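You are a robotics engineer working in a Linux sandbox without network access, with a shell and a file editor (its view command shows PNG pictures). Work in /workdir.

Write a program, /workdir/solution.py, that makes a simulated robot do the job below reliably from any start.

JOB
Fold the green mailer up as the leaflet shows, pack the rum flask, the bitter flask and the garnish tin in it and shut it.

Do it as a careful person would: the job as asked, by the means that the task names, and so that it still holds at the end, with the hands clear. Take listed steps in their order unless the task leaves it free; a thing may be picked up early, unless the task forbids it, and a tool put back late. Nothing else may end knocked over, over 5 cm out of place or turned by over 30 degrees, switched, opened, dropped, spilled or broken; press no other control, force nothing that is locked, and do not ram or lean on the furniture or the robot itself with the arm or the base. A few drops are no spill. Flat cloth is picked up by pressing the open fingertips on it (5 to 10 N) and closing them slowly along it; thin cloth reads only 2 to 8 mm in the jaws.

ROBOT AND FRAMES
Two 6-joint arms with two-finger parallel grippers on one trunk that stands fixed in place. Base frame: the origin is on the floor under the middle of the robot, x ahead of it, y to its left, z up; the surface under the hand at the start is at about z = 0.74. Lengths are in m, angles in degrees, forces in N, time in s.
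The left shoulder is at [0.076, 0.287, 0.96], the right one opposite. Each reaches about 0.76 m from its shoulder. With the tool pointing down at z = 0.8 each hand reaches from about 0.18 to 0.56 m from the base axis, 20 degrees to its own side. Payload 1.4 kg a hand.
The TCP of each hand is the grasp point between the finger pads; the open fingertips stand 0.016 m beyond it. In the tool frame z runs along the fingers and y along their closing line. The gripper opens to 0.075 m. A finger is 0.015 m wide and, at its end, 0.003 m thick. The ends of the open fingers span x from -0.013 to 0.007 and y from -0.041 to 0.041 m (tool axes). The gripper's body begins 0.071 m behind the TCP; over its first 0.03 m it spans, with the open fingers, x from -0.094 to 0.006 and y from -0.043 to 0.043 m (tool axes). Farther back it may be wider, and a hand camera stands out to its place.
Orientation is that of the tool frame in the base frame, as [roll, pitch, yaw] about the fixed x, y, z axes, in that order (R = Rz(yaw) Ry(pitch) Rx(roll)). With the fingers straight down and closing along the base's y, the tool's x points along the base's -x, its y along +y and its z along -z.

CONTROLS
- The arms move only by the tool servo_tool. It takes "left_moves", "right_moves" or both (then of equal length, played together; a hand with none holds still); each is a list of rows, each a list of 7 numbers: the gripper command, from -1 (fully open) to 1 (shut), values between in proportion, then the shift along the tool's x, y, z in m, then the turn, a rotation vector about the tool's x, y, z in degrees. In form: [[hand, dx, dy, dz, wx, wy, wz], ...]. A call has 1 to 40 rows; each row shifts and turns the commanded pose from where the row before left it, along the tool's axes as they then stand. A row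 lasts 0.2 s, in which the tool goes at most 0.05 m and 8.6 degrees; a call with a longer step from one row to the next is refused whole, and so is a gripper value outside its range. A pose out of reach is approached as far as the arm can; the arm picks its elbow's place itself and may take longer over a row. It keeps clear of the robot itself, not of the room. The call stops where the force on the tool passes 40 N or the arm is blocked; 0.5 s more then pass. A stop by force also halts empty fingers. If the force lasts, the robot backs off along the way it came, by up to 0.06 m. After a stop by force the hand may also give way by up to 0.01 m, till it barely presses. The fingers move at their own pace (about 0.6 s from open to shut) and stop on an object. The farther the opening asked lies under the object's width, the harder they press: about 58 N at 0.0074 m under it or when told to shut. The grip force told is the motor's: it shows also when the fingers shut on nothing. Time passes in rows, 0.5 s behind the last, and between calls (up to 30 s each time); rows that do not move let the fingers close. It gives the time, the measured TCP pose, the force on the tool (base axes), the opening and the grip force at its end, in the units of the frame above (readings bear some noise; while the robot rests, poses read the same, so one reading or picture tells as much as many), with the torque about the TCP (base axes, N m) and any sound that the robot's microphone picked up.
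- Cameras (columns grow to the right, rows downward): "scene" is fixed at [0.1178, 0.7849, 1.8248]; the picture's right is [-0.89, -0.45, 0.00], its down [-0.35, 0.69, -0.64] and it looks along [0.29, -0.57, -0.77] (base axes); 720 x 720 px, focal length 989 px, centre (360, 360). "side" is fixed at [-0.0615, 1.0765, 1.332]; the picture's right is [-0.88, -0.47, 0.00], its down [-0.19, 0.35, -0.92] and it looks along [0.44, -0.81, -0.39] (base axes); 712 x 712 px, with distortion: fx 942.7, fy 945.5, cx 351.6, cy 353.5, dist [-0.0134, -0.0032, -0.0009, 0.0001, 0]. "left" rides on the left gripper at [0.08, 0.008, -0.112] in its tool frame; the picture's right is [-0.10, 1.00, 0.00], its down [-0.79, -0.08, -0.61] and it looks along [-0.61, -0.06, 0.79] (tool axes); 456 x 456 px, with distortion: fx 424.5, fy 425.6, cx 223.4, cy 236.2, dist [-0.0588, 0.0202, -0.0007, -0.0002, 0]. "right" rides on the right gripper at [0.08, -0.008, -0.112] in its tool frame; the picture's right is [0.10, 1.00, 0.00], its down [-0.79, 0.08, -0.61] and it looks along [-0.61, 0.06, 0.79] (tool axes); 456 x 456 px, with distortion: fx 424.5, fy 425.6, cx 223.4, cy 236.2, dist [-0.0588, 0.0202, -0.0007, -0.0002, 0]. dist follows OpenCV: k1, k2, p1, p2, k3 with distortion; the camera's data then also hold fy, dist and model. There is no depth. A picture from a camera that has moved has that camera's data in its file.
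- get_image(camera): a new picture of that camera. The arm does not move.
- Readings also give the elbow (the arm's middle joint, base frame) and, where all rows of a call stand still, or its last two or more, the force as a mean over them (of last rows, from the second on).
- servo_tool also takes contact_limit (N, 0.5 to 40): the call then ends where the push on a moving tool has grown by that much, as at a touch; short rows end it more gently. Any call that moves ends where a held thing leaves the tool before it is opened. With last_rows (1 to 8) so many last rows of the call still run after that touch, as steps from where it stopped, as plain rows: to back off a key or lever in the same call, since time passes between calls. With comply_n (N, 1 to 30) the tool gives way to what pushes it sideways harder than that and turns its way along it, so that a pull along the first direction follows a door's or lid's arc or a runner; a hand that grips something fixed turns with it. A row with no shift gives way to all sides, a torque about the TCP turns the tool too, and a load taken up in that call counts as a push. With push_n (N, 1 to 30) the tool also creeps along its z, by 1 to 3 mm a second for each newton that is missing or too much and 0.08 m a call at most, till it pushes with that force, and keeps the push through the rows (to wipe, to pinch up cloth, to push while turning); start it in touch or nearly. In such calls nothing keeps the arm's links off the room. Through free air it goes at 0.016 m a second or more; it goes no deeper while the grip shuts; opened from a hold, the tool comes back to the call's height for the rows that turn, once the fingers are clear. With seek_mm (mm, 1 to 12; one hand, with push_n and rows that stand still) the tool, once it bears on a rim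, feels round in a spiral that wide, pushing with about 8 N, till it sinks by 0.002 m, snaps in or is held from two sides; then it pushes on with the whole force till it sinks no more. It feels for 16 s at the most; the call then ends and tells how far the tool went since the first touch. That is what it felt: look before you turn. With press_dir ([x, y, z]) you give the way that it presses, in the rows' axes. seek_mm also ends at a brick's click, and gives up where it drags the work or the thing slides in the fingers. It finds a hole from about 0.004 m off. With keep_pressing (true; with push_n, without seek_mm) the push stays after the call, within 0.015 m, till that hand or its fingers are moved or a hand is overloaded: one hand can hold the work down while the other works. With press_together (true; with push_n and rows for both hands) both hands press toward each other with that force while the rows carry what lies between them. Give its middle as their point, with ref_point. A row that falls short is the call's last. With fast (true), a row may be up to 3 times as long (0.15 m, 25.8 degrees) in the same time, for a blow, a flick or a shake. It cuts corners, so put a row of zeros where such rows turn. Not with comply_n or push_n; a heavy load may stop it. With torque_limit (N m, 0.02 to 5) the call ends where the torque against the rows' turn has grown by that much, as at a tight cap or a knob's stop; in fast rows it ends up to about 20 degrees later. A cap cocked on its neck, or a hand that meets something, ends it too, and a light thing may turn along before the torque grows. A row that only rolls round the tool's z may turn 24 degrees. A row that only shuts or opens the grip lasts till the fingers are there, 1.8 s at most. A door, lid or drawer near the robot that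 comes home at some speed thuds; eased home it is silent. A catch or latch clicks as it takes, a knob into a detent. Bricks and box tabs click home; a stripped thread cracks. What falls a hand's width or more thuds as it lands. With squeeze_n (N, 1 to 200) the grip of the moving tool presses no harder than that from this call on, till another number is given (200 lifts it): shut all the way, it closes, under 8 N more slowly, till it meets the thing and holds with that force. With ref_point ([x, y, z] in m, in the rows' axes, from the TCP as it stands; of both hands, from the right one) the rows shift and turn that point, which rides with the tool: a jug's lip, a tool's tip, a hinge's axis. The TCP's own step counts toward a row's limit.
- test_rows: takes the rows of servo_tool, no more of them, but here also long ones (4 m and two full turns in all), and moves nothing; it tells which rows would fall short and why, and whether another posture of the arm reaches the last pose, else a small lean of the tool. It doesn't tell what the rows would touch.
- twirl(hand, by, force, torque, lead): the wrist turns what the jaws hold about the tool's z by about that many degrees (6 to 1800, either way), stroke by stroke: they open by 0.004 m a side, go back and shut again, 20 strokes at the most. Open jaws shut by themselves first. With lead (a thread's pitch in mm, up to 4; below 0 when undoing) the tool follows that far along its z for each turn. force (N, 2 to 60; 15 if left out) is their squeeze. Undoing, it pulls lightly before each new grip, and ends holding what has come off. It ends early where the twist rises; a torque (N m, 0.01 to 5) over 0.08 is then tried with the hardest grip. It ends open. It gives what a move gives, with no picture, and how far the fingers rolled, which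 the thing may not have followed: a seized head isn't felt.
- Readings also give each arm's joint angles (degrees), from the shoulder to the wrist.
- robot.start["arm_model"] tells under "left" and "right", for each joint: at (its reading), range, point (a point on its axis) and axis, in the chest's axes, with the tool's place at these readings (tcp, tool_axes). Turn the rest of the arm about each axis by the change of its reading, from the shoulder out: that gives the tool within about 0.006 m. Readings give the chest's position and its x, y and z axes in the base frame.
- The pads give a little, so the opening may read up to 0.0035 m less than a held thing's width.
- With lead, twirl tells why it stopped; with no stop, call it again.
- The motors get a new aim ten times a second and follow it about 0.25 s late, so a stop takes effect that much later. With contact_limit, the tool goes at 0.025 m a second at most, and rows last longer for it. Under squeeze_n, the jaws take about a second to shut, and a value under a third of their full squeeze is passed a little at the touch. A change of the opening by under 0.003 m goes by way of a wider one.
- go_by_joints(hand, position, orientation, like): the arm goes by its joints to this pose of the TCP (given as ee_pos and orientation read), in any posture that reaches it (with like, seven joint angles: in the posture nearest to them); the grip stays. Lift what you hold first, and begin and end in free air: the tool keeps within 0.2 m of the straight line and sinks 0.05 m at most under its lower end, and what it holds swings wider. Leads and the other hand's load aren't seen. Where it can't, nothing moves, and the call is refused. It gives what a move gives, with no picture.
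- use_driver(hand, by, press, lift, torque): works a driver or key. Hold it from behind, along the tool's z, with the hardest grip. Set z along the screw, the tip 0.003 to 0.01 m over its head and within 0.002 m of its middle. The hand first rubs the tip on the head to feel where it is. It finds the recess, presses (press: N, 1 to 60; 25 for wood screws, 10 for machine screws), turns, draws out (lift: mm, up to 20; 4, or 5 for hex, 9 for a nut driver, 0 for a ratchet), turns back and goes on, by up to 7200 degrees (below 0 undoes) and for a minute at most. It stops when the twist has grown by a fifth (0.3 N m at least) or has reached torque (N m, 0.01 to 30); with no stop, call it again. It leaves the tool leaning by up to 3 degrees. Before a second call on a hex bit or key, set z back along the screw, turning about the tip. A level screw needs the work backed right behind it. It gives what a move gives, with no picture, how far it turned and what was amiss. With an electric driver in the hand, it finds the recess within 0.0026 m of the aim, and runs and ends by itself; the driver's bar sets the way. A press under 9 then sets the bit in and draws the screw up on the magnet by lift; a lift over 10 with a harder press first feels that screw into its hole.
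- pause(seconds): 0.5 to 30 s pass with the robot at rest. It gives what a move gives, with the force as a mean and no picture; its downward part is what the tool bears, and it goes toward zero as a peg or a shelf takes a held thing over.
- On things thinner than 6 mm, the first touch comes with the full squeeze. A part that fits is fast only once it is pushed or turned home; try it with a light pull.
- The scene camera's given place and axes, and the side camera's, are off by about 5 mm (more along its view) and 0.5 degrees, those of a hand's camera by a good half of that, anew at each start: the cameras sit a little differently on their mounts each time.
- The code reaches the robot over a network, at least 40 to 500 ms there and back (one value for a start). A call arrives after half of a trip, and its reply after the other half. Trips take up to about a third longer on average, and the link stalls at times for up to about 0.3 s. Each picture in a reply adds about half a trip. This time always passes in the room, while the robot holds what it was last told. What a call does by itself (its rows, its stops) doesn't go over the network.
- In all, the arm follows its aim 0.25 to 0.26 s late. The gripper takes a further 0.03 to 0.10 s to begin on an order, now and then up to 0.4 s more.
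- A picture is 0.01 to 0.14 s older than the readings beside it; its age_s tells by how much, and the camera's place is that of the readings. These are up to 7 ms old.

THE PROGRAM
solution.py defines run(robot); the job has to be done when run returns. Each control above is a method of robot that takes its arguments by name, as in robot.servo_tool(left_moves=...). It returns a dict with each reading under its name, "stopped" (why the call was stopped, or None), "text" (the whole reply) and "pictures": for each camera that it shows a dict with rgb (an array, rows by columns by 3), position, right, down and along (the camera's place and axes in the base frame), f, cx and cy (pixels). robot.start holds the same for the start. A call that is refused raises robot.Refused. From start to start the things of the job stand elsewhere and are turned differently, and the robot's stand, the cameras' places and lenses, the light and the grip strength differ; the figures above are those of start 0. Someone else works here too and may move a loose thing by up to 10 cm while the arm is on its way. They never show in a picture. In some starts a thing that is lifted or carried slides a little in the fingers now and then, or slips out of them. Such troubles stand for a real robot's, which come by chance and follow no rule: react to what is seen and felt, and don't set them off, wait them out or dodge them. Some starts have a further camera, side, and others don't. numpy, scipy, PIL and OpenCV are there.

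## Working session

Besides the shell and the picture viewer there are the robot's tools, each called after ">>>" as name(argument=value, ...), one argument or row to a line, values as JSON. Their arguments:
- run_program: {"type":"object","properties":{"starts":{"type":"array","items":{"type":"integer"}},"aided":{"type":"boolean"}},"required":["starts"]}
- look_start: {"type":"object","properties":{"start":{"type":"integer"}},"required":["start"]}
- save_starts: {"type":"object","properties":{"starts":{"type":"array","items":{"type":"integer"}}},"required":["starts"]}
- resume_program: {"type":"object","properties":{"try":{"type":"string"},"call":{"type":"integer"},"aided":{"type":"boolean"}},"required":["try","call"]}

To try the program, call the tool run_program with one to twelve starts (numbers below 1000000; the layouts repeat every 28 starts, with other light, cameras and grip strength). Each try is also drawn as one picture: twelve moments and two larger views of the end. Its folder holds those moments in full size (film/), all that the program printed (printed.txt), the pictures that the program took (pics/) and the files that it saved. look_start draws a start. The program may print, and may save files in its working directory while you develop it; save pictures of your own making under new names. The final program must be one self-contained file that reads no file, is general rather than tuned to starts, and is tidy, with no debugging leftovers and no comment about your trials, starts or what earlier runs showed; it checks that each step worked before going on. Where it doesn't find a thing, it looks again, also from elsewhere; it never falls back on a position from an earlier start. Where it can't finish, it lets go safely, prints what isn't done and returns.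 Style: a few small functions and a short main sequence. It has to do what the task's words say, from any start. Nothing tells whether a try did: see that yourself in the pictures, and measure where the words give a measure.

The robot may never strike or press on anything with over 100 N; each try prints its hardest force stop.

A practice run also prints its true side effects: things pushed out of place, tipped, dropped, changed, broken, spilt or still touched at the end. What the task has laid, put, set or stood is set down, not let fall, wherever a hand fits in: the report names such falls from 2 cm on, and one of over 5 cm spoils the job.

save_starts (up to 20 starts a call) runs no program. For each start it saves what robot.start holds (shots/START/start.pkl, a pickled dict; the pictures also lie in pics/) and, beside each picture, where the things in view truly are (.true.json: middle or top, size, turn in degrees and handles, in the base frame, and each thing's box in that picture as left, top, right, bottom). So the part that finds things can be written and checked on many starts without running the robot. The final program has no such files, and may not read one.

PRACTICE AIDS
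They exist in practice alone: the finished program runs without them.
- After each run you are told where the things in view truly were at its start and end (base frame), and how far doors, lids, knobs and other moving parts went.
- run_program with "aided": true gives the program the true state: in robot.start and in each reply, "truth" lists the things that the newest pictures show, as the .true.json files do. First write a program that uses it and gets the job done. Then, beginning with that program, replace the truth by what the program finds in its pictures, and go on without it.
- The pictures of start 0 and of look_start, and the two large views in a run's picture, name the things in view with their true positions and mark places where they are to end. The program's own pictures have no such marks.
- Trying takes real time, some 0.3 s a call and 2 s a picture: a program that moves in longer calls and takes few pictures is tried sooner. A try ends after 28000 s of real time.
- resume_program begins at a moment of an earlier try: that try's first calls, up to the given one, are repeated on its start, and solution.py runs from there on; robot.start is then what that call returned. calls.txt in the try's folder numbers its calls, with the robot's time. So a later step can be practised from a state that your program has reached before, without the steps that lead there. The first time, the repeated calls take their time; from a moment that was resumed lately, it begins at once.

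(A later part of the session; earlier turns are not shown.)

```bash
cd /workdir; cat dev/steps.py; cat dev/model.py
```

```text
from aid import *
FIRST = frame((0.42, 0.21, TABLE))
WORK = frame((0.385, 0.245, TABLE), rot(Z, -90))
HAND = {-1: "left", 1: "right"}
NAME = {-1: "left ", 1: "right "}
LENGTH = {"front": 62.9, "flap": 56.6}


def mirrored(s, angles):
    """Hand angles given for the box's right side, for side s."""
    right, back, camera = angles
    return (right, back, camera) if s > 0 else (-right, back, -180 - camera)


def at(B, s, tip, angles, width=0.0, finger=None, push=(0, 0, 0)):
    """hand_at for side s, given as for the right side."""
    m = np.array([s, 1, 1])
    return hand_at(B, m * tip, mirrored(s, angles), width, None if finger is None else m * finger, m * push)


def backed(spot, mm, width=None):
    """The hand drawn back along its fingers."""
    return Spot(spot.pose @ frame(-Z * mm / 1000), spot.width if width is None else width)


def raised(spot, mm, width=None):
    return Spot(frame(Z * mm / 1000) @ spot.pose, spot.width if width is None else width)


def shifted(spot, B, mm):
    return Spot(frame(B[:3, :3] @ mm / 1000) @ spot.pose, spot.width)


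def between(keys, t):
    """The row of keys {t: values} at t."""
    ts = sorted(keys)
    return np.array([np.interp(t, ts, column) for column in np.array([keys[k] for k in ts], float).T])


def about(point, axis, deg):
    p = np.asarray(point) / 1000
    return frame(p, rot(axis, deg)) @ frame(-p)


def park(A, *hands):
    A.travel({h: Spot(frame((.3, -.2 if h == 'right' else .42, .95), axes(-Z + .3 * X, -X)), 0) for h in hands})


def pin(A, h, spot, force=20):
    """Presses the shut fingertips on the card; spot(z, push) gives the hand's place."""
    A.move({h: [spot(14, (0, 0, 0))]})
    A.move({h: [spot(0, (0, 0, 0))]}, step=5, settle=1)
    A.move({h: [spot(CARD, (0, 0, -force))]}, step=8, settle=1)


def unpin(A, h, mm=40):
    A.move({h: [raised(A.spot[h], 0)]}, step=10)
    A.move({h: [raised(A.spot[h], mm)]})


def crease_frame(B, name):
    """A frame on the table at the middle of the front wall's or the flap's crease, the panel toward its -y."""
    return B @ (frame((0, -0.0565, 0)) if name == "front" else frame((0, 0.2292, 0), rot(Z, 180)))


def ratchet(A, h, name, x, camera):
    """Creases a flat panel: one finger pins beside its crease while the other levers its edge up."""
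    for n in range(6):
        E = crease_frame(A.B, name)
        P = lambda z, a, w, push=(0, 0, 0): hand_at(E, (x, 6.5, z), (0, a, camera), w, Y, push)
        if n == 0: A.travel({h: P(60, 0, 75)})
        A.move({h: [P(10, -2, 75)]}); A.move({h: [P(-1, -2, 75)]}, step=5, settle=1)
        A.move({h: [P(2.8, -3, 75, (0, 0, -20))]}, step=8, settle=1)
        F, shut = (0, 6, -22), LENGTH[name] - 18
        A.move({h: [P(2.8, -3, LENGTH[name] + 7, F)._replace(width=shut)]}, settle=4, squeeze_n=18 if n == 0 else 14)
        w = A.width(h)
        A.move({h: [P(2.8, a, w, F)._replace(width=shut) for a in (9, 18, 27)]}, turn=3); w2 = A.width(h)
        A.move({h: [P(2.8, 24, w, (0, 0, -12))._replace(width=75)]}, settle=2)
        A.move({h: [P(15, 10, 75)]}, settle=1); rep(A, 'rest w %.0f %.0f' % (w, w2), '', name)
        A.folds[name] += 8; look(A)
        if A.folds[name] > 15: break
    A.move({h: [P(40, 0, 75)]})


def pinch_low(A, h, x, camera):
    """Slips a finger under the front wall's raised edge, pinches the wall and stands it up."""
    B, th, lam = A.B, A.folds['front'], 38
    e = on_panel('front', {'front': th}, x, -119.4, 1.4); tip = np.array([x, e[1] + (e[2] - 3) * np.tan(np.radians(lam)), 3])
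    Q = lambda p, w: hand_at(B, p, (0, -lam, camera), w, -Y)
    A.move({h: [Q(tip + (0, -30, 25), 45), Q(tip + (0, -22, 0), 45)]})
    A.move({h: [Q(tip + (0, -1, 0), 45)]}, step=8)
    A.move({h: [Q(tip + (0, -1, 0), 20)]}, step=4, settle=1, squeeze_n=200)
    A.jaws(h, 0); rep(A, 'clamp', h[0], 'front')
    r = 63 - (e[2] - 3) / np.cos(np.radians(lam))
    R = lambda a, t: hand_at(B, on_panel('front', {'front': a}, x, -56.5 - r), (0, t - 90, camera))
    A.move({h: [R(90 - lam, 90 - lam)] + [R(a, a) for a in (60, 70, 80, 90)]}, step=8, settle=1); rep(A, 'upright', h[0], 'front')
    A.folds['front'] = 87; look(A)


def carry(A, h, goal):
    B = A.B; G = np.linalg.inv(B) @ A.pose(h)
    w, d = turn_of(goal[:3, :3] @ B[:3, :3].T), goal[:3, 3] - B[:3, 3]
    A.B = goal
    A.move({h: [Spot(frame(B[:3, 3] + d * t + Z * z, rot(Z, w[2] * t) @ B[:3, :3]) @ G, 0)
                for t, z in ((0, .004), (.25, .004), (.5, .004), (.75, .004), (1, .004), (1, 0))]}, step=15, turn=6, settle=1)
    rep(A, 'carried', h[0], 'front'); look(A)


def let_go_wall(A, h, lean=20):
    """Leans the held front wall outward, then opens the hand, giving way as the wall springs back."""
    B, T = A.B, A.spot[h].pose
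    leant = lambda a: Spot(B @ about((0, -56.5, 1.4), X, a) @ np.linalg.inv(B) @ T, 0)
    A.move({h: [leant(lean / 2), leant(lean)]}, step=12)
    A.move({h: [shifted(leant(lean), B, (0, -5 * k, 0))._replace(width=10 * k) for k in range(1, 5)]}, settle=2)
    A.move({h: [backed(A.spot[h], 50)]}); rep(A, 'free', '', 'front')
    A.folds['front'] = 46; look(A)


def pinch_wall(A, h, x, camera, lean=20):
    """Pinches the creased front wall and stands it up."""
    B, th = A.B, A.folds['front']
    R = lambda a, t, w=0: hand_at(B, on_panel('front', {'front': a}, x, -56.5 - 42), (-15, -t, camera), w)
    A.travel({h: raised(R(th, 0, 45), 60)}); A.move({h: [backed(R(th, lean, 45), 35)]}); A.move({h: [R(th, lean, 45)]}, step=15, settle=1)
    A.jaws(h, 0, squeeze_n=200); rep(A, 'clamp', h[0], 'front')
    A.move({h: [R(90 - t, t) for t in (lean, lean / 2, 0)]}, step=12, settle=1); rep(A, 'upright', h[0], 'front')
    A.folds['front'] = 87; look(A)


SWEEP = {0: (-35, 50, 180), 30: (-30, 45, 180), 45: (-30, 45, 180), 75: (-15, 28, 180), 100: (-10, 25, 180)}


def raise_back(A):
    """The right hand pins the base while the left one, hooked under the flap, folds the back wall over."""
    behind = lambda a, y=272, under=-4: hand_at(A.B, on_panel('lid', {'back': a}, -30, y, under), between(SWEEP, a))
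    base = lambda z, push: hand_at(A.B, (0, 0, z), (-20, -40, 185), push=push)
    out = lambda: shifted(behind(0), A.B, (0, 35, 0))
    A.travel({'right': base(70, (0, 0, 0)), 'left': raised(out(), 40)})
    pin(A, 'right', base); rep(A, 'pin', 'r', 'front'); look(A)
    A.move({'left': [out()]}); A.move({'left': [behind(0)]}, step=10, settle=1); rep(A, 'under', 'l', 'flap', 'lid', 'back')
    for a in ((8, 16, 24, 32, 40), (50, 60, 70, 80, 90, 103)):
        A.folds.update(back=a[-1] - 18, lid=10, flap=25)
        A.move({'left': [behind(b) for b in a]}, step=20); rep(A, 'fold%d' % a[-1], 'lr', 'flap', 'lid', 'back')
    A.folds.update(back=41, lid=0)
    A.move({'left': [behind(b) for b in (85, 70, 55, 40)] + [behind(40, 218, 6)]}); rep(A, 'rest', 'l', 'flap', 'lid', 'back')
    for a in ((55, 70, 85, 100), (112, 122)):
        A.folds.update(back=a[-1] - 6, lid=10, flap=20)
        A.move({'left': [behind(b, 218 - (b - 40) / 4, 3) for b in a]}, step=20); rep(A, 'fold%d' % a[-1], 'lr', 'flap', 'lid', 'back')
    A.folds.update(back=58, lid=0)
    A.move({'left': [behind(b, 222, 3) for b in (100, 85, 70, 55)] + [behind(50, 250, 3)]}, settle=1); rep(A, 'rest', 'l', 'flap', 'lid', 'back', 'front')
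    unpin(A, 'right', 60); look(A)
    top = on_panel('flap', A.folds, -30, 286)
    A.move({'left': [hand_at(A.B, top + (0, 35, -20), (-25, 15, 180)), hand_at(A.B, top + (0, 20, 25), (-30, 0, 180))]})
    park(A, 'right')
    A.move({'left': [hand_at(A.B, top + (0, -120, 25), (-30, 0, 180))]}); rep(A, 'over', '', 'back')


OUTER = (33, -5, -90)
LID = {50: (68, -15, -90, 16), 70: (68, 10, -65, 12), 90: (60, 15, -60, 9), 110: (45, 15, -60, 5), 160: (45, 15, -60, 2)}


def hover(A, s):
    """Takes a hand to its waiting place beside the box, clear of the standing lid."""
    A.travel({HAND[s]: at(A.B, s, (185, -20, 110), (20, -12, -15))})


def pin_side(A, s):
    hover(A, s)
    spot = lambda z, push: at(A.B, s, (155, 10, z), OUTER, push=push)
    A.travel({HAND[s]: shifted(spot(60, (0, 0, 0)), A.B, (15 * s, 0, 0))})
    pin(A, HAND[s], spot); rep(A, 'pin', HAND[s][0]); look(A)


def behind_lid(A, a, x=100, y=182, off=0, force=0, s=1):
    *angles, under = between(LID, a)
    return at(A.B, s, on_panel('lid', {'back': a}, x, y, under + off), angles, push=(0, 0, -force))


def overbend_back(A):
    pin_side(A, -1)
    a0 = A.folds['back'] - 3
    out = shifted(behind_lid(A, a0), A.B, (65, 0, 0))
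    A.travel({'right': backed(out, 40)}); A.move({'right': [out, behind_lid(A, a0)]}, step=20); rep(A, 'behind', 'r', 'back')
    A.folds['back'] = 135
    A.move({'right': [behind_lid(A, b) for b in (70, 85, 100, 115, 126, 136)]}, step=15); A.move({'right': [behind_lid(A, 136, 72, 126)]}, step=12)
    A.folds['back'] = 150
    A.move({'right': [behind_lid(A, b, 72, 126, 0, f) for b, f in ((143, 6), (150, 13), (154, 22))]}, step=6, settle=5); wait(A, 12); rep(A, 'fold', 'r', 'back', 'lid', 'right back ear')
    A.folds['back'] = 86
    A.move({'right': [behind_lid(A, b, 72, 126) for b in (150, 140, 125, 110, 95, 80)] + [behind_lid(A, 78, 72, 126, 4)]}, step=15)
    A.move({'right': [shifted(A.spot['right'], A.B, (110, 5, 10))]})
    unpin(A, 'left'); hover(A, -1); hover(A, 1); snap(A); rep(A, 'rest', '', 'back', 'lid', 'right wing', 'right back ear'); look(A)


def hold_front(A, s, force=10):
    """Pinches the front wall toward side s, stands it up and presses the box on the table with it."""
    h, th = HAND[s], A.folds['front']
    R = lambda a, t, w=0, f=0: at(A.B, s, on_panel('front', {'front': a}, 45, -56.5 - 40), (30, -t, 0), w, push=(0, 0, -f))
    lean = min(90 - th, 20)
    A.travel({h: backed(R(th, lean, 40), 55)}); A.move({h: [R(th, lean, 40)]}, step=15, settle=1)
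    A.jaws(h, 0, squeeze_n=200); rep(A, 'clamp', h[0], 'front')
    A.move({h: [R(90 - lean, lean), R(80, 10), R(88, 2)]}, step=12, settle=1)
    A.folds['front'] = 88; look(A)
    A.move({h: [R(88, 2, 0, force)]}, step=8, settle=1); rep(A, 'held', h[0], 'front'); look(A)


EARS = {"back": {0: (48, 10, -80), 30: (48, 5, -85), 60: (48, -17, -105), 75: (45, -27, -125), 90: (40, -36, -135),
                 120: (25, -48, -130), 150: (17, -56, -138), 175: (5, -58, -138)},
        "front": {60: (15, -40, -135), 90: (25, -35, -135), 120: (30, -30, -135), 140: (40, -25, -135), 158: (45, -15, -125)}}


def fold_ear(A, s, wall):
    h, ear, k = HAND[s], NAME[s] + wall + ' ear', 1 if wall == 'back' else -1
    def behind(a, off=0):
        tip = on_panel(ear, {wall: A.folds[wall], ear: a}, s * 137, k * 70.5, 4 + off)
        return hand_at(A.B, tip, mirrored(s, between(EARS[wall], a)))
    a0 = min(A.folds[ear], 0)
    out = shifted(behind(a0, 8), A.B, (40 * s, 0, 0))
    A.travel({h: raised(out, 70)}); A.move({h: [out, behind(a0, 8)]}, step=20); rep(A, 'behind', h[0], ear)
    for a in ((0, 20, 40, 60, 75, 90, 105, 120), (135, 150, 165, 178)):
        A.folds[ear] = min(a[-1], 170)
        A.move({h: [behind(b) for b in a]}, step=10, settle=8 if a[-1] > 170 else 1); rep(A, 'fold%d' % a[-1], h[0], ear, wall)
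    A.folds[ear] = 95
    A.move({h: [behind(b) for b in (160, 140, 120, 100, 80)] + [behind(75, 4)]}, step=15)
    A.move({h: [shifted(A.spot[h], A.B, (25 * s, 0, 70))]}); hover(A, s); snap(A); rep(A, 'rest', '', ear, wall); look(A)


def stand_back(A, s):
    h = HAND[s]; P = lambda a: behind_lid(A, a, s=s)
    a0 = min(A.folds['back'], 84) - 6
    out = shifted(P(a0), A.B, (65 * s, 0, 0))
    A.travel({h: backed(out, 40)}); A.move({h: [out, P(a0)]}, step=20)
    A.move({h: [P(89)]}, step=6, settle=2); rep(A, 'pushed', h[0], 'back', 'lid')
    A.folds['back'] = 87
    A.move({h: [P(78)]}, step=10); A.move({h: [shifted(A.spot[h], A.B, (85 * s, 0, 0))]})
    hover(A, s); snap(A); rep(A, 'rest', '', 'back', NAME[s] + 'back ear', NAME[s] + 'front ear'); look(A)


def let_go_front(A, s):
    h = HAND[s]
    A.move({h: [Spot(A.spot[h].pose, 0)]}, step=8); A.jaws(h, 30)
    A.move({h: [backed(A.spot[h], 70)]}); hover(A, s); A.folds['front'] = 84; snap(A); rep(A, 'let go', '', 'front', 'back'); look(A)


def wait(A, t):
    if not dry(A.robot): A.robot.pause(seconds=t)


def polar(x, z, r, deg):
    return np.array([x + r * np.cos(np.radians(deg)), 0, z + r * np.sin(np.radians(deg))])


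def tip_box(A, s, edge, deg):
    """The holding hand tips the box over its far edge, so that side s rises."""
    h = HAND[-s]; held = A.spot[h]
    A.move({h: [Spot(held.pose, 0)]}, step=8)
    A.move({h: [Spot(A.B @ about((-s * edge, 0, 0), Y, -s * deg) @ np.linalg.inv(A.B) @ held.pose, 0)]}, step=8, settle=1)
    return held


def roll_side(A, s):
    h, n = HAND[s], NAME[s]; N = (n + 'outer', n + 'top', n + 'inner'); y = np.array([0, -10, 0])
    P = lambda tip, lean, front, w=0: at(A.B, s, tip + y, (lean, -front, -90), w, -X)
    A.travel({h: P((275, 0, 60), 50, 15)}); A.move({h: [P((265, 0, 12), 55, 15)]})
    held = tip_box(A, s, *((230, 5) if s > 0 else (100, 7))); rep(A, 'tipped', 'lr', 'front', *N)
    A.move({h: [P((208, 0, 10), 55, 15)]}, step=15)
    A.move({HAND[-s]: [Spot(held.pose, 0), held]}, step=8, settle=1); rep(A, 'under', 'lr', 'front', *N)
    for a in ((12, 20, 30, 45), (60, 75, 90, 100)):
        A.folds[N[0]] = min(90, a[-1] - 5)
        A.move({h: [P(polar(98.2, 1.4, 108, b), 55 - b * .25, 15 + b * .15) for b in a]}, step=15); rep(A, 'up%d' % a[-1], h[0], *N, 'back', 'lid', n + 'wing', n + 'back ear', n + 'front ear')
    snap(A)
    ROLL = ((118, 44, 30, 0), (125, 44, 30, 62), (150, 46, 30, 66), (178, 52, 30, 70), (200, 58, 24, 69), (225, 62, 16, 55), (240, 61, 10, 42), (250, 60, 5, 30))
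    for k in (ROLL[:2], ROLL[2:4], ROLL[4:6], ROLL[6:]):
        A.folds.update({N[1]: min(90, k[-1][0] - 90), N[2]: max(0, k[-1][0] - 180)})
        A.move({h: [P(polar(95, 66, r, b) + (0, 2, 0), lean, 30, w) for b, r, lean, w in k]}, step=8, settle=2); rep(A, 'roll%d' % k[-1][0], h[0], *N, 'back', 'front')
    A.move({h: [at(A.B, s, (95, -7, 14), (0, -30, -90))]}, step=4, settle=4); snap(A); rep(A, 'squeezed', h[0], *N, 'back', 'front')
    A.folds.update(dict.fromkeys(N, 90))
    A.jaws(h, 30); A.move({h: [backed(A.spot[h], 80)]}); rep(A, 'free', '', *N)
    Q = lambda z, f=0: at(A.B, s, (92.5, -10, z), (0, -25, -90), push=(0, 0, -f))
    A.move({h: [Q(85)]}, settle=2); A.move({h: [Q(69)]}, step=5, settle=1); rep(A, 'on', h[0], *N)
    A.move({h: [Q(66, 12)]}, step=8, settle=2); rep(A, 'pressed', h[0], *N)
    A.move({h: [Q(90)]}); hover(A, s); snap(A); rep(A, 'free', '', *N, 'back', 'front')


SECOND = frame((0.41, 0.16, TABLE), rot(Z, -90))


PALM = np.array([0.006, 0, -0.071])


def with_palm(spot, force):
    """The same place, pressing down with the edge of the palm."""
    return spot._replace(load=np.r_[-Z * force, np.cross(spot.pose[:3, :3] @ PALM, -Z * force)])
import numpy as np
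from kin import *
TABLE, CARD = 0.74, 2.8


def make_panels():
    """name: (parent, point on the crease, outward direction, outline), in mm on the flat blank."""
    both = lambda half: half + [(-x, y) for x, y in half[::-1]]
    panels = {"base": (None, None, None, both([(98.2, -56.5), (98.2, 56.5)])),
              "front": ("base", (0, -56.5), -Y, both([(3, -109), (8, -112), (11, -119.4), (95, -119.4), (95, -56.5)])),
              "back": ("base", (0, 56.5), Y, both([(95, 56.5), (95, 119.5)])),
              "lid": ("back", (0, 119.5), Y, both([(87.2, 119.5), (87.2, 229.2)])),
              "flap": ("lid", (0, 229.2), Y,
                       both([(82.6, 229.2), (82.6, 265), (80, 274), (76.5, 279.4), (70.5, 283.6), (62, 285.8)]))}
    ear = [(95, 59.3), (147.8, 62.5), (147.8, 101.8), (123, 115.7), (95, 117.3)]
    wing = [(87.2, 122), (100.5, 125.1), (110.5, 130.9), (120.5, 139.6), (130.5, 151.6), (141.4, 168.5),
            (141.4, 203.8), (87.2, 222.8)]
    strip = lambda a, b, c, d: [(a, -c), (b, -d), (b, d), (a, c)]
    for s, side in ((-1, "left "), (1, "right ")):
        for name, parent, x, outline in (("front ear", "front", 95, [(a, -b) for a, b in ear]),
                                         ("back ear", "back", 95, ear), ("wing", "lid", 87.2, wing),
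                                         ("outer", "base", 98.2, strip(98.2, 161.3, 57.7, 57.7)),
                                         ("top", side + "outer", 161.3, strip(161.3, 168, 53.9, 53.9)),
                                         ("inner", side + "top", 168, strip(168, 229.6, 53.8, 50.8))):
            panels[side + name] = (parent, (s * x, 0), s * X, [(s * a, b) for a, b in outline])
    return panels


PANELS = make_panels()


def panel_frames(folds):
    """For each panel, the motion (mm) from its place on the flat blank to its place at these fold angles."""
    frames = {"base": frame((0, 0, CARD / 2))}
    for name, (parent, point, out, _) in PANELS.items():
        if parent:
            R, p = rot(np.cross(out, Z), folds.get(name, 0.0)), np.array([*point, 0])
            frames[name] = frames[parent] @ frame(p - R @ p, R)
    return frames
```

```bash
cd /workdir; cat dev/aid.py dev/kin.py; cat solution.py
```

```text
from core import *
import pickle,os
OFF={26:{'left':np.array([0.38,0.37,-0.29,0.16,1.23,-0.99]),'right':np.array([-0.63,1.1,-1.71,2.22,-0.14,-0.96])}}
NAMES={'front':'front wall','back':'back wall','lid':'lid','flap':'tuck flap'}
for s in('left ','right '): NAMES.update({s+'front ear':s+'front ear',s+'back ear':s+'back ear',s+'wing':s+'lid wing',s+'outer':s+'outer wall',s+'top':s+'wall top',s+'inner':s+'inner wall'})
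def dry(r): return type(r).__name__=='Dry'
def things(A): return {t['name']:t for t in A.last.get('truth',[])}
def true_folds(A):
    t=things(A); return {k:t['green mailer '+v]['now'] for k,v in NAMES.items() if 'green mailer '+v in t}
def true_box(A,full=False):
    t=things(A);f=true_folds(A);F=panel_frames(f);P=[];Q=[];
    if len([n for n in f if PANELS[n][0]=='base'])+('green mailer' in t)<2: return A.B
    if 'green mailer' in t: P.append([0,0,1.4]);Q.append(t['green mailer']['centre'])
    for n in f:
        par,pt,out,poly=PANELS[n];p=par
        while p!='base' and p in f: p=PANELS[p][0]
        if p!='base': continue
        poly=np.array(poly);P.append(apply(F[n],[*(poly.min(0)+poly.max(0))/2,0]));Q.append(t['green mailer '+NAMES[n]]['centre'])
    full=full and len(P)>3
    P=np.array(P)/1000;Q=np.array(Q);p,q=P-P.mean(0),Q-Q.mean(0)
    if full:
        R=Rotation.align_vectors(q,p)[0].as_matrix();return frame(Q.mean(0)-R@P.mean(0),R)
    R=rot(Z,np.degrees(np.arctan2((p[:,0]*q[:,1]-p[:,1]*q[:,0]).sum(),(p[:,:2]*q[:,:2]).sum())))
    return frame([*(Q.mean(0)-R@P.mean(0))[:2],TABLE],R)
def short(n): return n.replace('left ','l').replace('right ','r').replace(' ear','E').replace('front','fr').replace('back','bk')
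def rep(A,tag,hands='',*names):
    if dry(A.robot): A.robot.note(tag);return
    B=A.B;f=true_folds(A);D=np.linalg.inv(B)@true_box(A,True);s=lambda v,k=0:' '.join('%.*f'%(k,x) for x in v);o=['#%d'%A.calls,tag]
    for h in SIDE:
        if h[0] in hands: o.append('%s[%s] F[%s] w%.1f'%(h[0],s(A.tip(h,B)),s(B[:3,:3].T@A.last[h+'_wrist_force']),A.width(h)))
    print(*o,*['%s=%s'%(short(n),f.get(n)) for n in names],'box[%s|%s]'%(s(D[:3,3]*1000),s(turn_of(D[:3,:3]))))
def look(A,**kw):
    if dry(A.robot): return
    A.folds.update(true_folds(A))
    try: A.B=true_box(A)
    except Exception: print('no box')
def key(r): return (r['clock'],*r['left_ee_pos'],*r['right_ee_pos'])
def states(f):
    out=[]
    with open(f,'rb') as g:
        try:
            while True: out.append(pickle.load(g))
        except EOFError: return out
def recall(run,call):
    import glob
    return [v for k,v in states(glob.glob('/workdir/runs/%03d_*/state.pkl'%run)[0]) if v['calls']<=call][-1]|{'calls':call}
class Logged:
    def __init__(s,robot): s.r=robot;s.start=robot.start;s.Refused=robot.Refused
    def __getattr__(s,n):
        def f(**k):
            r=getattr(s.r,n)(**k);s.A.calls+=1
            for l in r.get('text','').split('\n'):
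                if any(w in l for w in('click','thud','crack','heard','sound')): print('  HEARD',l[:150])
            if 'left_ee_pos' in r:
                with open('state.pkl','ab') as g: pickle.dump((key(r),{k:v for k,v in s.A.__dict__.items() if k not in('robot','last')}),g)
            return r
        return f
def setup(robot,resume=None,s=26):
    if dry(robot):
        robot.state=resume and recall(*resume);return robot.arms()
    L=Logged(robot);A=Arms(L);L.A=A;A.calls=0;A.offsets=OFF[s];A.sink={'left':.001,'right':.001};A.spot={h:Spot(A.pose(h),A.grip[h]) for h in SIDE}
    A.folds={n:0.0 for n in PANELS}
    if resume:
        A.__dict__.update(recall(*resume))
        for h in SIDE:
            d=(A.reading(h)-A.aim[h])[:3,3]*1000;print('resume',h,d.round(1))
            if not A.spot[h].load.any() and np.linalg.norm(d)>2.5: A.aim[h]=A.reading(h)
    look(A);return A
def snap(A,c='side'):
    if not dry(A.robot): A.last['truth']=list({t['name']:t for t in A.last['truth']+A.robot.get_image(camera=c)['truth']}.values())
import numpy as np
from scipy.spatial.transform import Rotation

SIDE = {"left": 1.0, "right": -1.0}
LOW = np.array([-148, -88, 2, -88, 2, -118.0])
HIGH = np.array([173, 118, 175, 88, 178, 118.0])


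def unit(v):
    v = np.asarray(v, float)
    return v / np.linalg.norm(v)


def rot(axis, deg):
    return Rotation.from_rotvec(unit(axis) * np.radians(deg)).as_matrix()


def frame(p=(0, 0, 0), R=None):
    T = np.eye(4)
    T[:3, 3] = p
    if R is not None:
        T[:3, :3] = R
    return T


def apply(T, P):
    return np.asarray(P, float) @ T[:3, :3].T + T[:3, 3]


def axes(z, x):
    z = unit(z)
    x = unit(np.asarray(x, float) - z * np.dot(z, x))
    return np.column_stack([x, np.cross(z, x), z])


def turn_of(R):
    return np.degrees(Rotation.from_matrix(R).as_rotvec())


X, Y, Z = np.eye(3)


def joints(hand, T):
    """Joint angles (degrees) that put the hand at pose T; the elbow is overstretched where it is too far."""
    s = SIDE[hand]
    R = T[:3, :3]
    w = T[:3, 3] - R @ [0.044, 0, 0.1663] - [0.06, 0.3 * s, 0.96]
    q1 = np.arctan2(w[1], w[0])
    R = rot(Z, -np.degrees(q1)) @ R
    z = R[:, 2]
    q5 = np.arcsin(np.clip(z[1], -1, 1))
    pitch = np.arctan2(-z[0], -z[2])
    r = np.hypot(w[0], w[1]) - 0.02 + 0.074 * np.sin(pitch)
    h = w[2] + 0.074 * np.cos(pitch)
    a, b, d = 0.264, np.hypot(0.245, 0.06), np.hypot(r, h)
    over, d = max(0.0, d - a - b + 1e-6), np.clip(d, 0.05, a + b - 1e-6)
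    q2 = np.arctan2(r, h) - np.arccos((a * a + d * d - b * b) / (2 * a * d))
    q3 = np.pi - np.arccos((a * a + b * b - d * d) / (2 * a * b)) + np.arctan2(0.06, 0.245) - 10 * over
    q4 = pitch - q2 - q3 + np.pi
    M = (rot(Y, np.degrees(pitch)) @ rot(X, np.degrees(q5))).T @ R
    q6 = np.arctan2(-M[1, 0], -M[0, 0])
    q = np.degrees([-s * q1, q2, q3, q4, s * q5, s * q6])
    q[4] += 90
    return q


def margin(hand, T):
    """Degrees left to the nearest joint limit at pose T (negative: out of reach)."""
    q = joints(hand, T)
    return float(min((q - LOW).min(), (HIGH - q).min(), (q[2] - 20) / 2))


def chain(hand, q):
    """Frames of the six joints and of the TCP at joint angles q."""
    s = SIDE[hand]
    steps = [((0.06, 0.3 * s, 0.96), Z, -s * q[0]), ((0.02, 0, 0), Y, q[1]), ((0, 0, 0.264), Y, q[2] - 90),
             ((0.245, 0, 0.06), Y, q[3] - 90), ((0, 0, -0.074), X, s * (q[4] - 90)), ((0, 0, 0), Z, s * q[5])]
    T, out = np.eye(4), []
    for p, a, deg in steps:
        T = T @ frame(p, rot(a, deg))
        out.append(T)
    return out + [T @ frame((-0.044, 0, -0.1663), np.diag([-1.0, 1, -1]))]


def forward(hand, q):
    return chain(hand, q)[-1]


def jacobian(hand, q, point):
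    """How a point of the hand (base frame) moves and turns with each joint, per radian."""
    s = SIDE[hand]
    columns = []
    for F, axis in zip(chain(hand, q), (-s * Z, Y, Y, Y, s * X, s * Z)):
        a = F[:3, :3] @ axis
        columns.append(np.r_[np.cross(a, point - F[:3, 3]), a])
    return np.array(columns).T
import sys; sys.path[:0]=['/workdir/dev']
from steps import *
def run(robot):
    A=setup(robot,(46,230));look(A)
    roll_side(A,-1)
    let_go_front(A,1);snap(A,'scene');snap(A,'left');snap(A,'right')
```

```bash
cd /workdir; cat dev/dry.py dev/srch.py dev/chk.py dev/shape.py dev/t.py dev/t2.py dev/t3.py dev/lay.py; cat viz.py mont.py; ls runs | tail -3; ls runs/047*/ runs/047*/pics
```

```text
"""Kinematic stand-in: python3 dev/dry.py [state.pkl]; reports the least slack between rep() marks."""
import sys,runpy,pickle;sys.path[:0]=['/workdir/dev']
from srch import *
import core
class Dry:
    dry=True
    class Refused(Exception): pass
    def __init__(s,state=None,B=None):
        s.T={'left':frame((.25,.11,1.0),np.diag([1.,-1,-1])@rot(Z,180)),'right':frame((.36,-.16,.95),np.diag([1.,-1,-1])@rot(Z,180))};s.w={'left':75,'right':75}
        s.state,s.B0,s.t,s.worst,s.n=state,B,0,{},0;s.start=s.reply()
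    def reply(s):
        r={'stopped':None,'text':'','clock':s.t}
        for h in SIDE: r.update({h+'_ee_pos':s.T[h][:3,3],h+'_orientation':Rotation.from_matrix(s.T[h][:3,:3]).as_euler('xyz',degrees=True),h+'_gripper_width':max(s.w[h],2.5)/1000,h+'_finger_force':0,h+'_wrist_force':np.zeros(3)})
        return r
    def arms(s):
        A=s.A=Arms(s);A.folds={n:0.0 for n in PANELS};A.B=s.B0
        if s.state:
            A.__dict__.update(s.state);A.aim={h:A.spot[h].pose for h in SIDE};s.T=dict(A.aim);s.w=dict(A.grip);A.last=s.reply()
        to=A.to_aim;A.to_aim=lambda h,T,load=None:to(h,T)
        return A
    def low(s,k,v):
        s.worst[k]=min(s.worst.get(k,1e9),v)
    def servo_tool(s,left_moves=None,right_moves=None,**o):
        M={h:m for h,m in(('left',left_moves),('right',right_moves)) if m};n=len(list(M.values())[0]);s.t+=n*.2+.6;s.n+=1
        Bi=np.linalg.inv(s.A.B);F=panel_frames(s.A.folds);trees={k:cKDTree(apply(F[k],PP[k])) for k in PANELS} if s.full else {}
        for i in range(n):
            for h,m in M.items():
                r=m[i];s.T[h]=s.T[h]@frame(r[1:4],Rotation.from_rotvec(r[4:],degrees=True).as_matrix());s.w[h]=(1-r[0])*37.5
                g=margin(h,s.T[h]);s.low(h[0]+'joint',g)
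                s.low(h[0]+'trunk',trunk(np.vstack([apply(s.T[h],BODY[h]),links(h,joints(h,s.T[h]))[:330]])))
            if i%2==0 or i==n-1:
                C={h:cloud(h,s.T[h],s.w[h]) for h in SIDE};P={h:np.vstack(list(C[h].values())) for h in SIDE}
                s.low('hands',cKDTree(P['left']).query(P['right'],distance_upper_bound=.1)[0].min()*1000-20)
                for h in M:
                    b=apply(Bi,np.vstack([v for k,v in C[h].items() if k not in('tip','fing')]))*1000;s.low(h[0]+'table',b[:,2].min()-3)
                    for k,t in trees.items(): s.low(h[0]+'/'+k,t.query(b,distance_upper_bound=20)[0].min())
        return s.reply()
    full=True
    def note(s,tag):
        print('%4.0f'%s.t,tag,' '.join('%s:%.0f'%kv for kv in s.worst.items() if kv[1]<8));s.worst={}
if __name__=='__main__':
    import glob
    st=None
    if len(sys.argv)>2:
        from aid import states
        st=[v for k,v in states('/workdir/runs/%s/state.pkl'%sys.argv[1]) if v['calls']==int(sys.argv[2])][0]
    R=Dry(st,box_at(.434,.072,-97));runpy.run_path('/workdir/solution.py')['run'](R);R.note('end');print(R.n,'calls')
from chk import *
from core import *
import itertools
def box_at(x,y,yaw=-90): return frame((x,y,TABLE),rot(Z,yaw))
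def _pts(poly,s=2.5):
    poly=np.array(poly,float);lo,hi=poly.min(0),poly.max(0)
    g=np.stack(np.meshgrid(np.arange(lo[0],hi[0],s),np.arange(lo[1],hi[1],s)),-1).reshape(-1,2);g=np.c_[g,0*g[:,0]]
    e=np.vstack([a+(b-a)*np.linspace(0,1,int(np.linalg.norm(b-a)/1.5)+2)[:,None] for a,b in zip(poly,np.roll(poly,-1,0))])
    return np.vstack([g[pdist(g,poly)<-1.39],np.c_[e,0*e[:,0]]])
PP={n:_pts(p[3]) for n,p in PANELS.items()}
def tree(folds,names):
    F=panel_frames(folds);return cKDTree(np.vstack([apply(F[n],PP[n]) for n in names]),balanced_tree=False,compact_nodes=False)
def rate(h,Bs,tip,ang,w,finger,trees,others,touch,items=False):
    """least slack (mm / deg) of one pose, with its name"""
    out=[]
    for B in Bs:
        T=hand_at(B,tip,ang,w,finger).pose;m=margin(h,T);out.append((m,'joint'))
        if m<0: return (m-60,'joint')
        L=links(h,joints(h,T));out.append((trunk(np.vstack([apply(T,BODY[h]),L[:330]])),'trunk'))
    T=hand_at(np.eye(4),tip,ang,w,finger).pose;f=fingers(w/1000);d=16-f[:,2]*1000
    f=apply(T,f)*1000;b=apply(T,BODY[h])*1000;L=apply(np.linalg.inv(B),L)*1000;allp=np.vstack([b,L])
    out.append((allp[:,2].min()-5,'table'));out.append(((f[:,2]+12-d*.25)[d>8].min(),'ftable'))
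    if items: 
        k=allp[:,0]>items
        if k.any(): out.append((allp[k,2].min()-32,'items'))
    if min(out)[0]<0: return (min(out)[0]-30,min(out)[1])
    out.append((trees[0].query(allp,distance_upper_bound=30)[0].min()-4,'body'))
    if trees[1] is not None: out.append((trees[1].query(f,distance_upper_bound=30)[0].min()*1.5,'finger'))
    for Fi,poly,sg in trees[2]:
        p=apply(Fi,f);k=(pdist(p*[1,1,0],poly)<-1.39)&(d>touch)
        if k.any(): out.append(((-sg*p[k,2]-1.4)[:].min()*2+8,'touch'))
    if others is not None: out.append((others.query(np.vstack([allp,f]),distance_upper_bound=50)[0].min()-12,'hand'))
    return min(out)
def prep(h,Bs,wp,other):
    names=list(PANELS);t=wp.get('on',[]);fo=wp['folds']
    trees=[tree(fo,names),tree(fo,[n for n in names if n not in t and n not in wp.get('skip',[])]),[(np.linalg.inv(panel_frames(fo)[n]),PANELS[n][3],wp.get('sign',1)) for n in t]]
    o=wp.get('other',other)
    if o is not None:
        B=Bs[-1];o=cKDTree(apply(np.linalg.inv(B),np.vstack(list(cloud(OTHER[h],hand_at(B,*o).pose,o[2] if len(o)>2 else 0).values())))*1000)
    return trees,o
def check(h,Bs,wps,angs,other=None,touch=8,items=False):
    for wp,a in zip(wps,angs):
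        trees,o=prep(h,Bs,wp,other);r=rate(h,Bs,wp['tip'],a,wp.get('w',0),wp.get('finger'),trees,o,touch,items)
        print('  ',np.round(wp['tip']),a,'%.0f %s'%r,[joints(h,hand_at(B,wp['tip'],a,wp.get('w',0),wp.get('finger')).pose).round().astype(int).tolist() if r[1]=='joint' and r[0]>-149 else '' for B in Bs])
def search(h,Bs,wps,rights,backs,cams,other=None,touch=8,items=False,cap=14,smooth=.02):
    G=np.array(list(itertools.product(rights,backs,cams)),float);Rq=Rotation.from_matrix([attitude(*g) for g in G]).as_quat()
    D=np.degrees(2*np.arccos(np.clip(abs(Rq@Rq.T),0,1)));C=smooth*D+(D/30)**2*smooth*30;cost=None;back=[]
    for wp in wps:
        trees,o=prep(h,Bs,wp,other)
        s=np.array([rate(h,Bs,wp['tip'],g,wp.get('w',0),wp.get('finger'),trees,o,touch,items)[0] for g in G])
        c=(np.maximum(cap-s,0)/5)**2
        if cost is None: cost=c
        else: M=cost[:,None]+C;back.append(M.argmin(0));cost=M.min(0)+c
    k=[cost.argmin()]
    for b in back[::-1]: k.append(b[k[-1]])
    angs=[tuple(int(v) for v in G[i]) for i in k[::-1]];check(h,Bs,wps,angs,other,touch,items);return angs
import cv2
from model import *
from shape import *
from scipy.spatial import cKDTree
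def cloud(h,T,w):
    q=joints(h,T); f=fingers(w/1000)
    parts={'tip':apply(T,f[f[:,2]>.004]),'fing':apply(T,f[f[:,2]<=.004]),'body':apply(T,BODY[h][BODY[h][:,0]<.02]),'cam':apply(T,BODY[h][BODY[h][:,0]>=.02])}
    if q is not None: parts['arm']=links(h,q)
    return parts
def pdist(P,poly):
    a=np.array(poly,float);b=np.roll(a,-1,0);d=b-a;p=P[:,None,:2]-a
    t=np.clip((p*d).sum(2)/(d*d).sum(1),0,1);e=np.linalg.norm(p-t[...,None]*d,axis=2).min(1)
    cr=((a[:,1]>P[:,1:2])!=(b[:,1]>P[:,1:2]))&(P[:,:1]<a[:,0]+(P[:,1:2]-a[:,1])*d[:,0]/(d[:,1]+1e-9))
    e[cr.sum(1)%2==1]=0
    return np.hypot(e,P[:,2])-1.4
def clear(h,T,w,B,folds,other=None,lim=8,skip=()):
    out=[];F=panel_frames(folds);C=cloud(h,T,w)
    for part,P in C.items():
        P=apply(np.linalg.inv(B),P)*1000
        if part!='tip':
            if P[:,2].min()<lim: out.append((P[:,2].min(),part,'table'))
        for n,(_,_,_,poly) in PANELS.items():
            if n in skip or (part=='tip' and n=='base'): continue
            d=pdist(apply(np.linalg.inv(F[n]),P),poly).min()
            if d<lim: out.append((d,part,n))
    if other:
        O=cloud(*other);tree=cKDTree(np.vstack(list(O.values())))
        for part,P in C.items():
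            d=tree.query(P)[0].min()*1000
            if d<lim+15: out.append((d,part,'HAND'))
    return ' '.join('%s/%s:%.0f'%(a,b.replace('left ','l').replace('right ','r').replace(' ',''),d) for d,a,b in sorted(out))
def draw(hands,B,folds,views=((0,0),(90,0),(0,89)),size=420,k=.85,c=(0,0,90)):
    ims=[]
    for az,el in views:
        im=np.full((size,size,3),255,np.uint8);R=rot(X,el)@rot(Z,-az)
        pr=lambda P:(((np.asarray(P)-c)@R.T)[:,[0,2]]*[k,-k]+size/2).astype(np.int32)
        for (h,T,w),col in zip(hands,((200,80,0),(0,0,200),(0,150,200),(150,0,150))):
            for P in cloud(h,T,w).values():
                u=pr(apply(np.linalg.inv(B),P)*1000);u=u[((u>=0)&(u<size)).all(1)];im[u[:,1],u[:,0]]=col
        for n,F in panel_frames(folds).items(): cv2.polylines(im,[pr(apply(F,np.c_[PANELS[n][3],np.zeros(len(PANELS[n][3]))]))],True,(0,130,0),1)
        ims.append(im)
    return np.hstack(ims)

def trunk(P):
    return 1000*min(np.maximum(P[:,0]-.163,P[:,2]-.853).min(),np.maximum(np.hypot(P[:,0]-.06,abs(P[:,1])-.3)-.07,P[:,2]-.97).min())
import numpy as np
from kin import *
def box(x,y,z,s=.008):
    g=[np.linspace(a,b,max(2,int(abs(b-a)/s)+2)) for a,b in (x,y,z)]
    P=np.stack(np.meshgrid(*g,indexing='ij'),-1).reshape(-1,3)
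    lo,hi=P.min(0),P.max(0); return P[((P==lo)|(P==hi)).any(1)]
def cyl(a,b,r,s=.012):
    a,b=np.array(a,float),np.array(b,float);z=unit(b-a);R=axes(z,X if abs(z[0])<.9 else Y)
    t=np.linspace(0,2*np.pi,max(6,int(6.3*r/s)),endpoint=False);c=np.c_[np.cos(t),np.sin(t),0*t]@R.T
    return np.vstack([a+(b-a)*u+c*r for u in np.linspace(0,1,max(2,int(np.linalg.norm(b-a)/s)+1))]+[a+c*r/2,b+c*r/2])
D=[0,11,23,34,45,55,62];WID=[10,24,35,45,60,79,95];TH=np.interp(D,[0,20,40,62],[2,5,11,20])
def fingers(w):
    P=[]
    for d in np.arange(0,62.1,3.1):
        wd,th=np.interp(d,D,WID),np.interp(d,D,TH)
        for x in np.linspace(7-wd,7,max(3,int(wd/6))):
            for s in(-1,1): P+=[(x,s*w*500,16-d),(x,s*(w*500+th),16-d)]
    return np.array(P)/1000
def body(h):
    s=SIDE[h]
    return np.vstack([box((-.088,.006),(-.043,.043),(-.046,-.071)),cyl((-.044,0,-.071),(-.044,0,-.195),.03),cyl((-.014,0,-.125),(.08,.008*s,-.125),.006),box((.066,.098),(.008*s-.014,.008*s+.014),(-.104,-.135))])
BODY={h:body(h) for h in SIDE}
def links(h,q):
    F=chain(h,q)
    return np.vstack([apply(F[3],cyl((0,0,-.074),(.085,0,-.074),.03)),apply(F[3],cyl((0,-.035,0),(0,.035,0),.032)),apply(F[3],cyl((.06,0,-.074),(.03,0,0),.025)),apply(F[2],cyl((0,0,.06),(.245,0,.06),.03,.02)),apply(F[2],cyl((0,-.04,0),(0,.04,0),.045,.02)),apply(F[1],cyl((0,0,0),(0,0,.264),.035,.02))])
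import sys;sys.path[:0]=['/workdir/dev']
from srch import *
from steps import *
BOX={'front':86,'back':88,'lid':0}
for s in('left ','right '): BOX.update({s+'outer':90,s+'top':88,s+'inner':92,s+'front ear':90,s+'back ear':90})
if __name__=='__main__':
  s=int(sys.argv[1]);h=HAND[s];n=NAME[s]+'wing'
  for yaw in (-60,):
    B=box_at(.38,.16,yaw);wps=[]
    for a in (0,30,60,90,120,145,170):
        fo={**BOX,n:min(a,163),'back':92 if a<100 else 84,'lid':5 if a<70 else 0}
        wps.append(dict(tip=on_panel(n,{**fo,n:a},s*130,185,4),folds=fo,on=[n]))
    other=((-45*s,-60,41),mirrored(-s,(30,-2,0)),0)
    search(h,[B],wps,[s*v for v in range(-20,71,15)],range(-65,21,15),range(-180,31,15) if s>0 else range(-240,1,15),other,cap=16)
import sys;sys.path[:0]=['/workdir/dev']
from t import *
W={**BOX,'left wing':92,'right wing':92}
def flap_pt(g,phi,s=42,back=90): 
    fo={**W,'back':back,'lid':180-back-g,'flap':phi};return fo,on_panel('flap',fo,0,229.2+s,4)
if __name__=='__main__':
  B=box_at(.38,.16,-60)
  if sys.argv[1]=='a':
    print('backstop')
    wps=[dict(tip=(0,63,1),folds={**W,'back':84,'flap':50},on=['back'])]
    search('left',[B],wps,range(-70,1,10),range(-10,41,10),range(-270,1,15),None,cap=20)
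    wps=[dict(tip=(0,63,1),folds={**W,'back':88,'lid':40,'flap':50},on=['back'])]
    search('left',[B],wps,range(-70,1,10),range(-10,41,10),range(-270,1,15),None,cap=20)
    print('preflap')
    for x in(0,):
     for cam in(180,0):
      for right in(0,15,-15):
        print(cam,right,[ (a,round(margin('left',T)),round(trunk(np.vstack(list(cloud('left',T,0).values()))[:-409]))) for a in(0,30,60,80,90,100) for T in[hand_at(B,on_panel('flap',{**W,'back':84,'flap':a},x,229.2+22),(right,6-a,cam)).pose]])
  else:
    wps=[dict(tip=p,folds=fo,on=['flap']) for g,phi in((92,50),(88,75),(75,90),(55,95),(35,104),(26,104)) for fo,p in[flap_pt(g,phi)]]
    search('right',[B],wps,range(-10,51,10),range(-60,11,10),range(-180,31,30),None,cap=16)
import sys;sys.path[:0]=['/workdir/dev']
from t import *
def pinch(B,fo,s,beta,cam,x=66,r=30):
    z=-(np.sin(np.radians(beta))*s*X+np.cos(np.radians(beta))*Y);R=axes(z,np.cross(Z,z)*cam*s)
    F=panel_frames(fo)['flap'];R=F[:3,:3]@R
    return B@frame(apply(F,(s*x,229.2+r,0))/1000-R@TIP,R)
if __name__=='__main__':
 for yaw in(-120,-105,-90,-75,-60,-30,0):
  B=box_at(.38,.16,yaw)
  for s in(-1,1):
   for h in SIDE:
    best=[]
    for cam in(1,-1):
     for beta in range(0,111,15):
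      m=[margin(h,pinch(B,{**BOX,'flap':a},s,beta,cam,x=66*min(1,beta/30))) for a in range(0,131,10)]
      k=next((i for i,v in enumerate(m) if v<3),14)
      if k>7: best.append((10*k-10,cam,beta))
    if best: print(yaw,s,h,sorted(best)[::-1][:7])
import sys; sys.path[:0]=['/workdir','/workdir/dev']
from viz import *
ims=[]
for s in range(28):
    d=start(s);cam=d['pictures']['scene']
    im=rectify(cam,(0,0),-90,.74,(-.75,.6),(0.0,1.05),.005)[...,::-1].copy()
    px=lambda p:(int((-p[1]+.75)/.005),int((1.05-p[0])/.005))
    for p in((.06,.3),(.06,-.3),(.42,0)): cv2.circle(im,px(p),2,(0,0,255),-1)
    cv2.putText(im,str(s),(3,14),0,.5,(255,255,255),2);ims.append(im)
cv2.imwrite('/tmp/lay.png',np.vstack([np.hstack(ims[i:i+6]+[ims[0]*0]*(6-len(ims[i:i+6]))) for i in range(0,28,6)]))
import numpy as np,cv2,json,pickle,glob
def project(cam,P):
    P=np.asarray(P,float); d=P-np.asarray(cam['position'])
    x=d@np.asarray(cam['right']);y=d@np.asarray(cam['down']);z=d@np.asarray(cam['along'])
    x=x/z;y=y/z
    if cam.get('dist') is not None:
        k1,k2,p1,p2,k3=cam['dist'];r2=x*x+y*y;g=1+k1*r2+k2*r2*r2+k3*r2**3
        x,y=x*g+2*p1*x*y+p2*(r2+2*x*x),y*g+p1*(r2+2*y*y)+2*p2*x*y
    return np.stack([cam['f']*x+cam['cx'],cam.get('fy',cam['f'])*y+cam['cy']],-1)
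def rectify(cam,c,yaw,z,xr,yr,res):
    a=np.radians(yaw);X,Y=np.meshgrid(np.arange(xr[0],xr[1],res),np.arange(yr[1],yr[0],-res))
    P=np.stack([c[0]+X*np.cos(a)-Y*np.sin(a),c[1]+X*np.sin(a)+Y*np.cos(a),X*0+z],-1)
    uv=project(cam,P).astype(np.float32)
    return cv2.remap(cam['rgb'],uv[...,0]-.5,uv[...,1]-.5,cv2.INTER_CUBIC)
def truth(s):
    th={}
    for f in glob.glob(f'/workdir/shots/{s}/pics/*.true.json'):
        for t in json.load(open(f))['things']: th[t['name']]=t
    return th
def start(s): return pickle.load(open(f'/workdir/shots/{s}/start.pkl','rb'))
import sys,glob,cv2,numpy as np
# usage: mont.py out cols size files...
out,cols,size=sys.argv[1],int(sys.argv[2]),int(sys.argv[3]);fs=sys.argv[4:]
ims=[]
for f in fs:
    im=cv2.imread(f);h,w=im.shape[:2];k=size/max(h,w)
    im=cv2.resize(im,None,fx=k,fy=k,interpolation=cv2.INTER_AREA if k<1 else cv2.INTER_CUBIC)
    c=np.zeros((size,size,3),np.uint8);c[:im.shape[0],:im.shape[1]]=im[:size,:size]
    cv2.putText(c,f.split('/')[-1][:-4],(3,14),0,.45,(255,255,255),1);ims.append(c)
while len(ims)%cols: ims.append(np.zeros((size,size,3),np.uint8))
cv2.imwrite(out,np.vstack([np.hstack(ims[i:i+cols]) for i in range(0,len(ims),cols)]))
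045_start26
046_start26
047_start26
runs/047_start26/:
calls.txt
film
film.png
pics
printed.txt
solution.py
state.pkl

runs/047_start26/pics:
284_side.json
284_side.png
293_side.json
293_side.png
300_side.json
300_side.png
308_side.json
308_side.png
313_side.json
313_side.png
314_scene.json
314_scene.png
315_left.json
315_left.png
316_right.json
316_right.png
```

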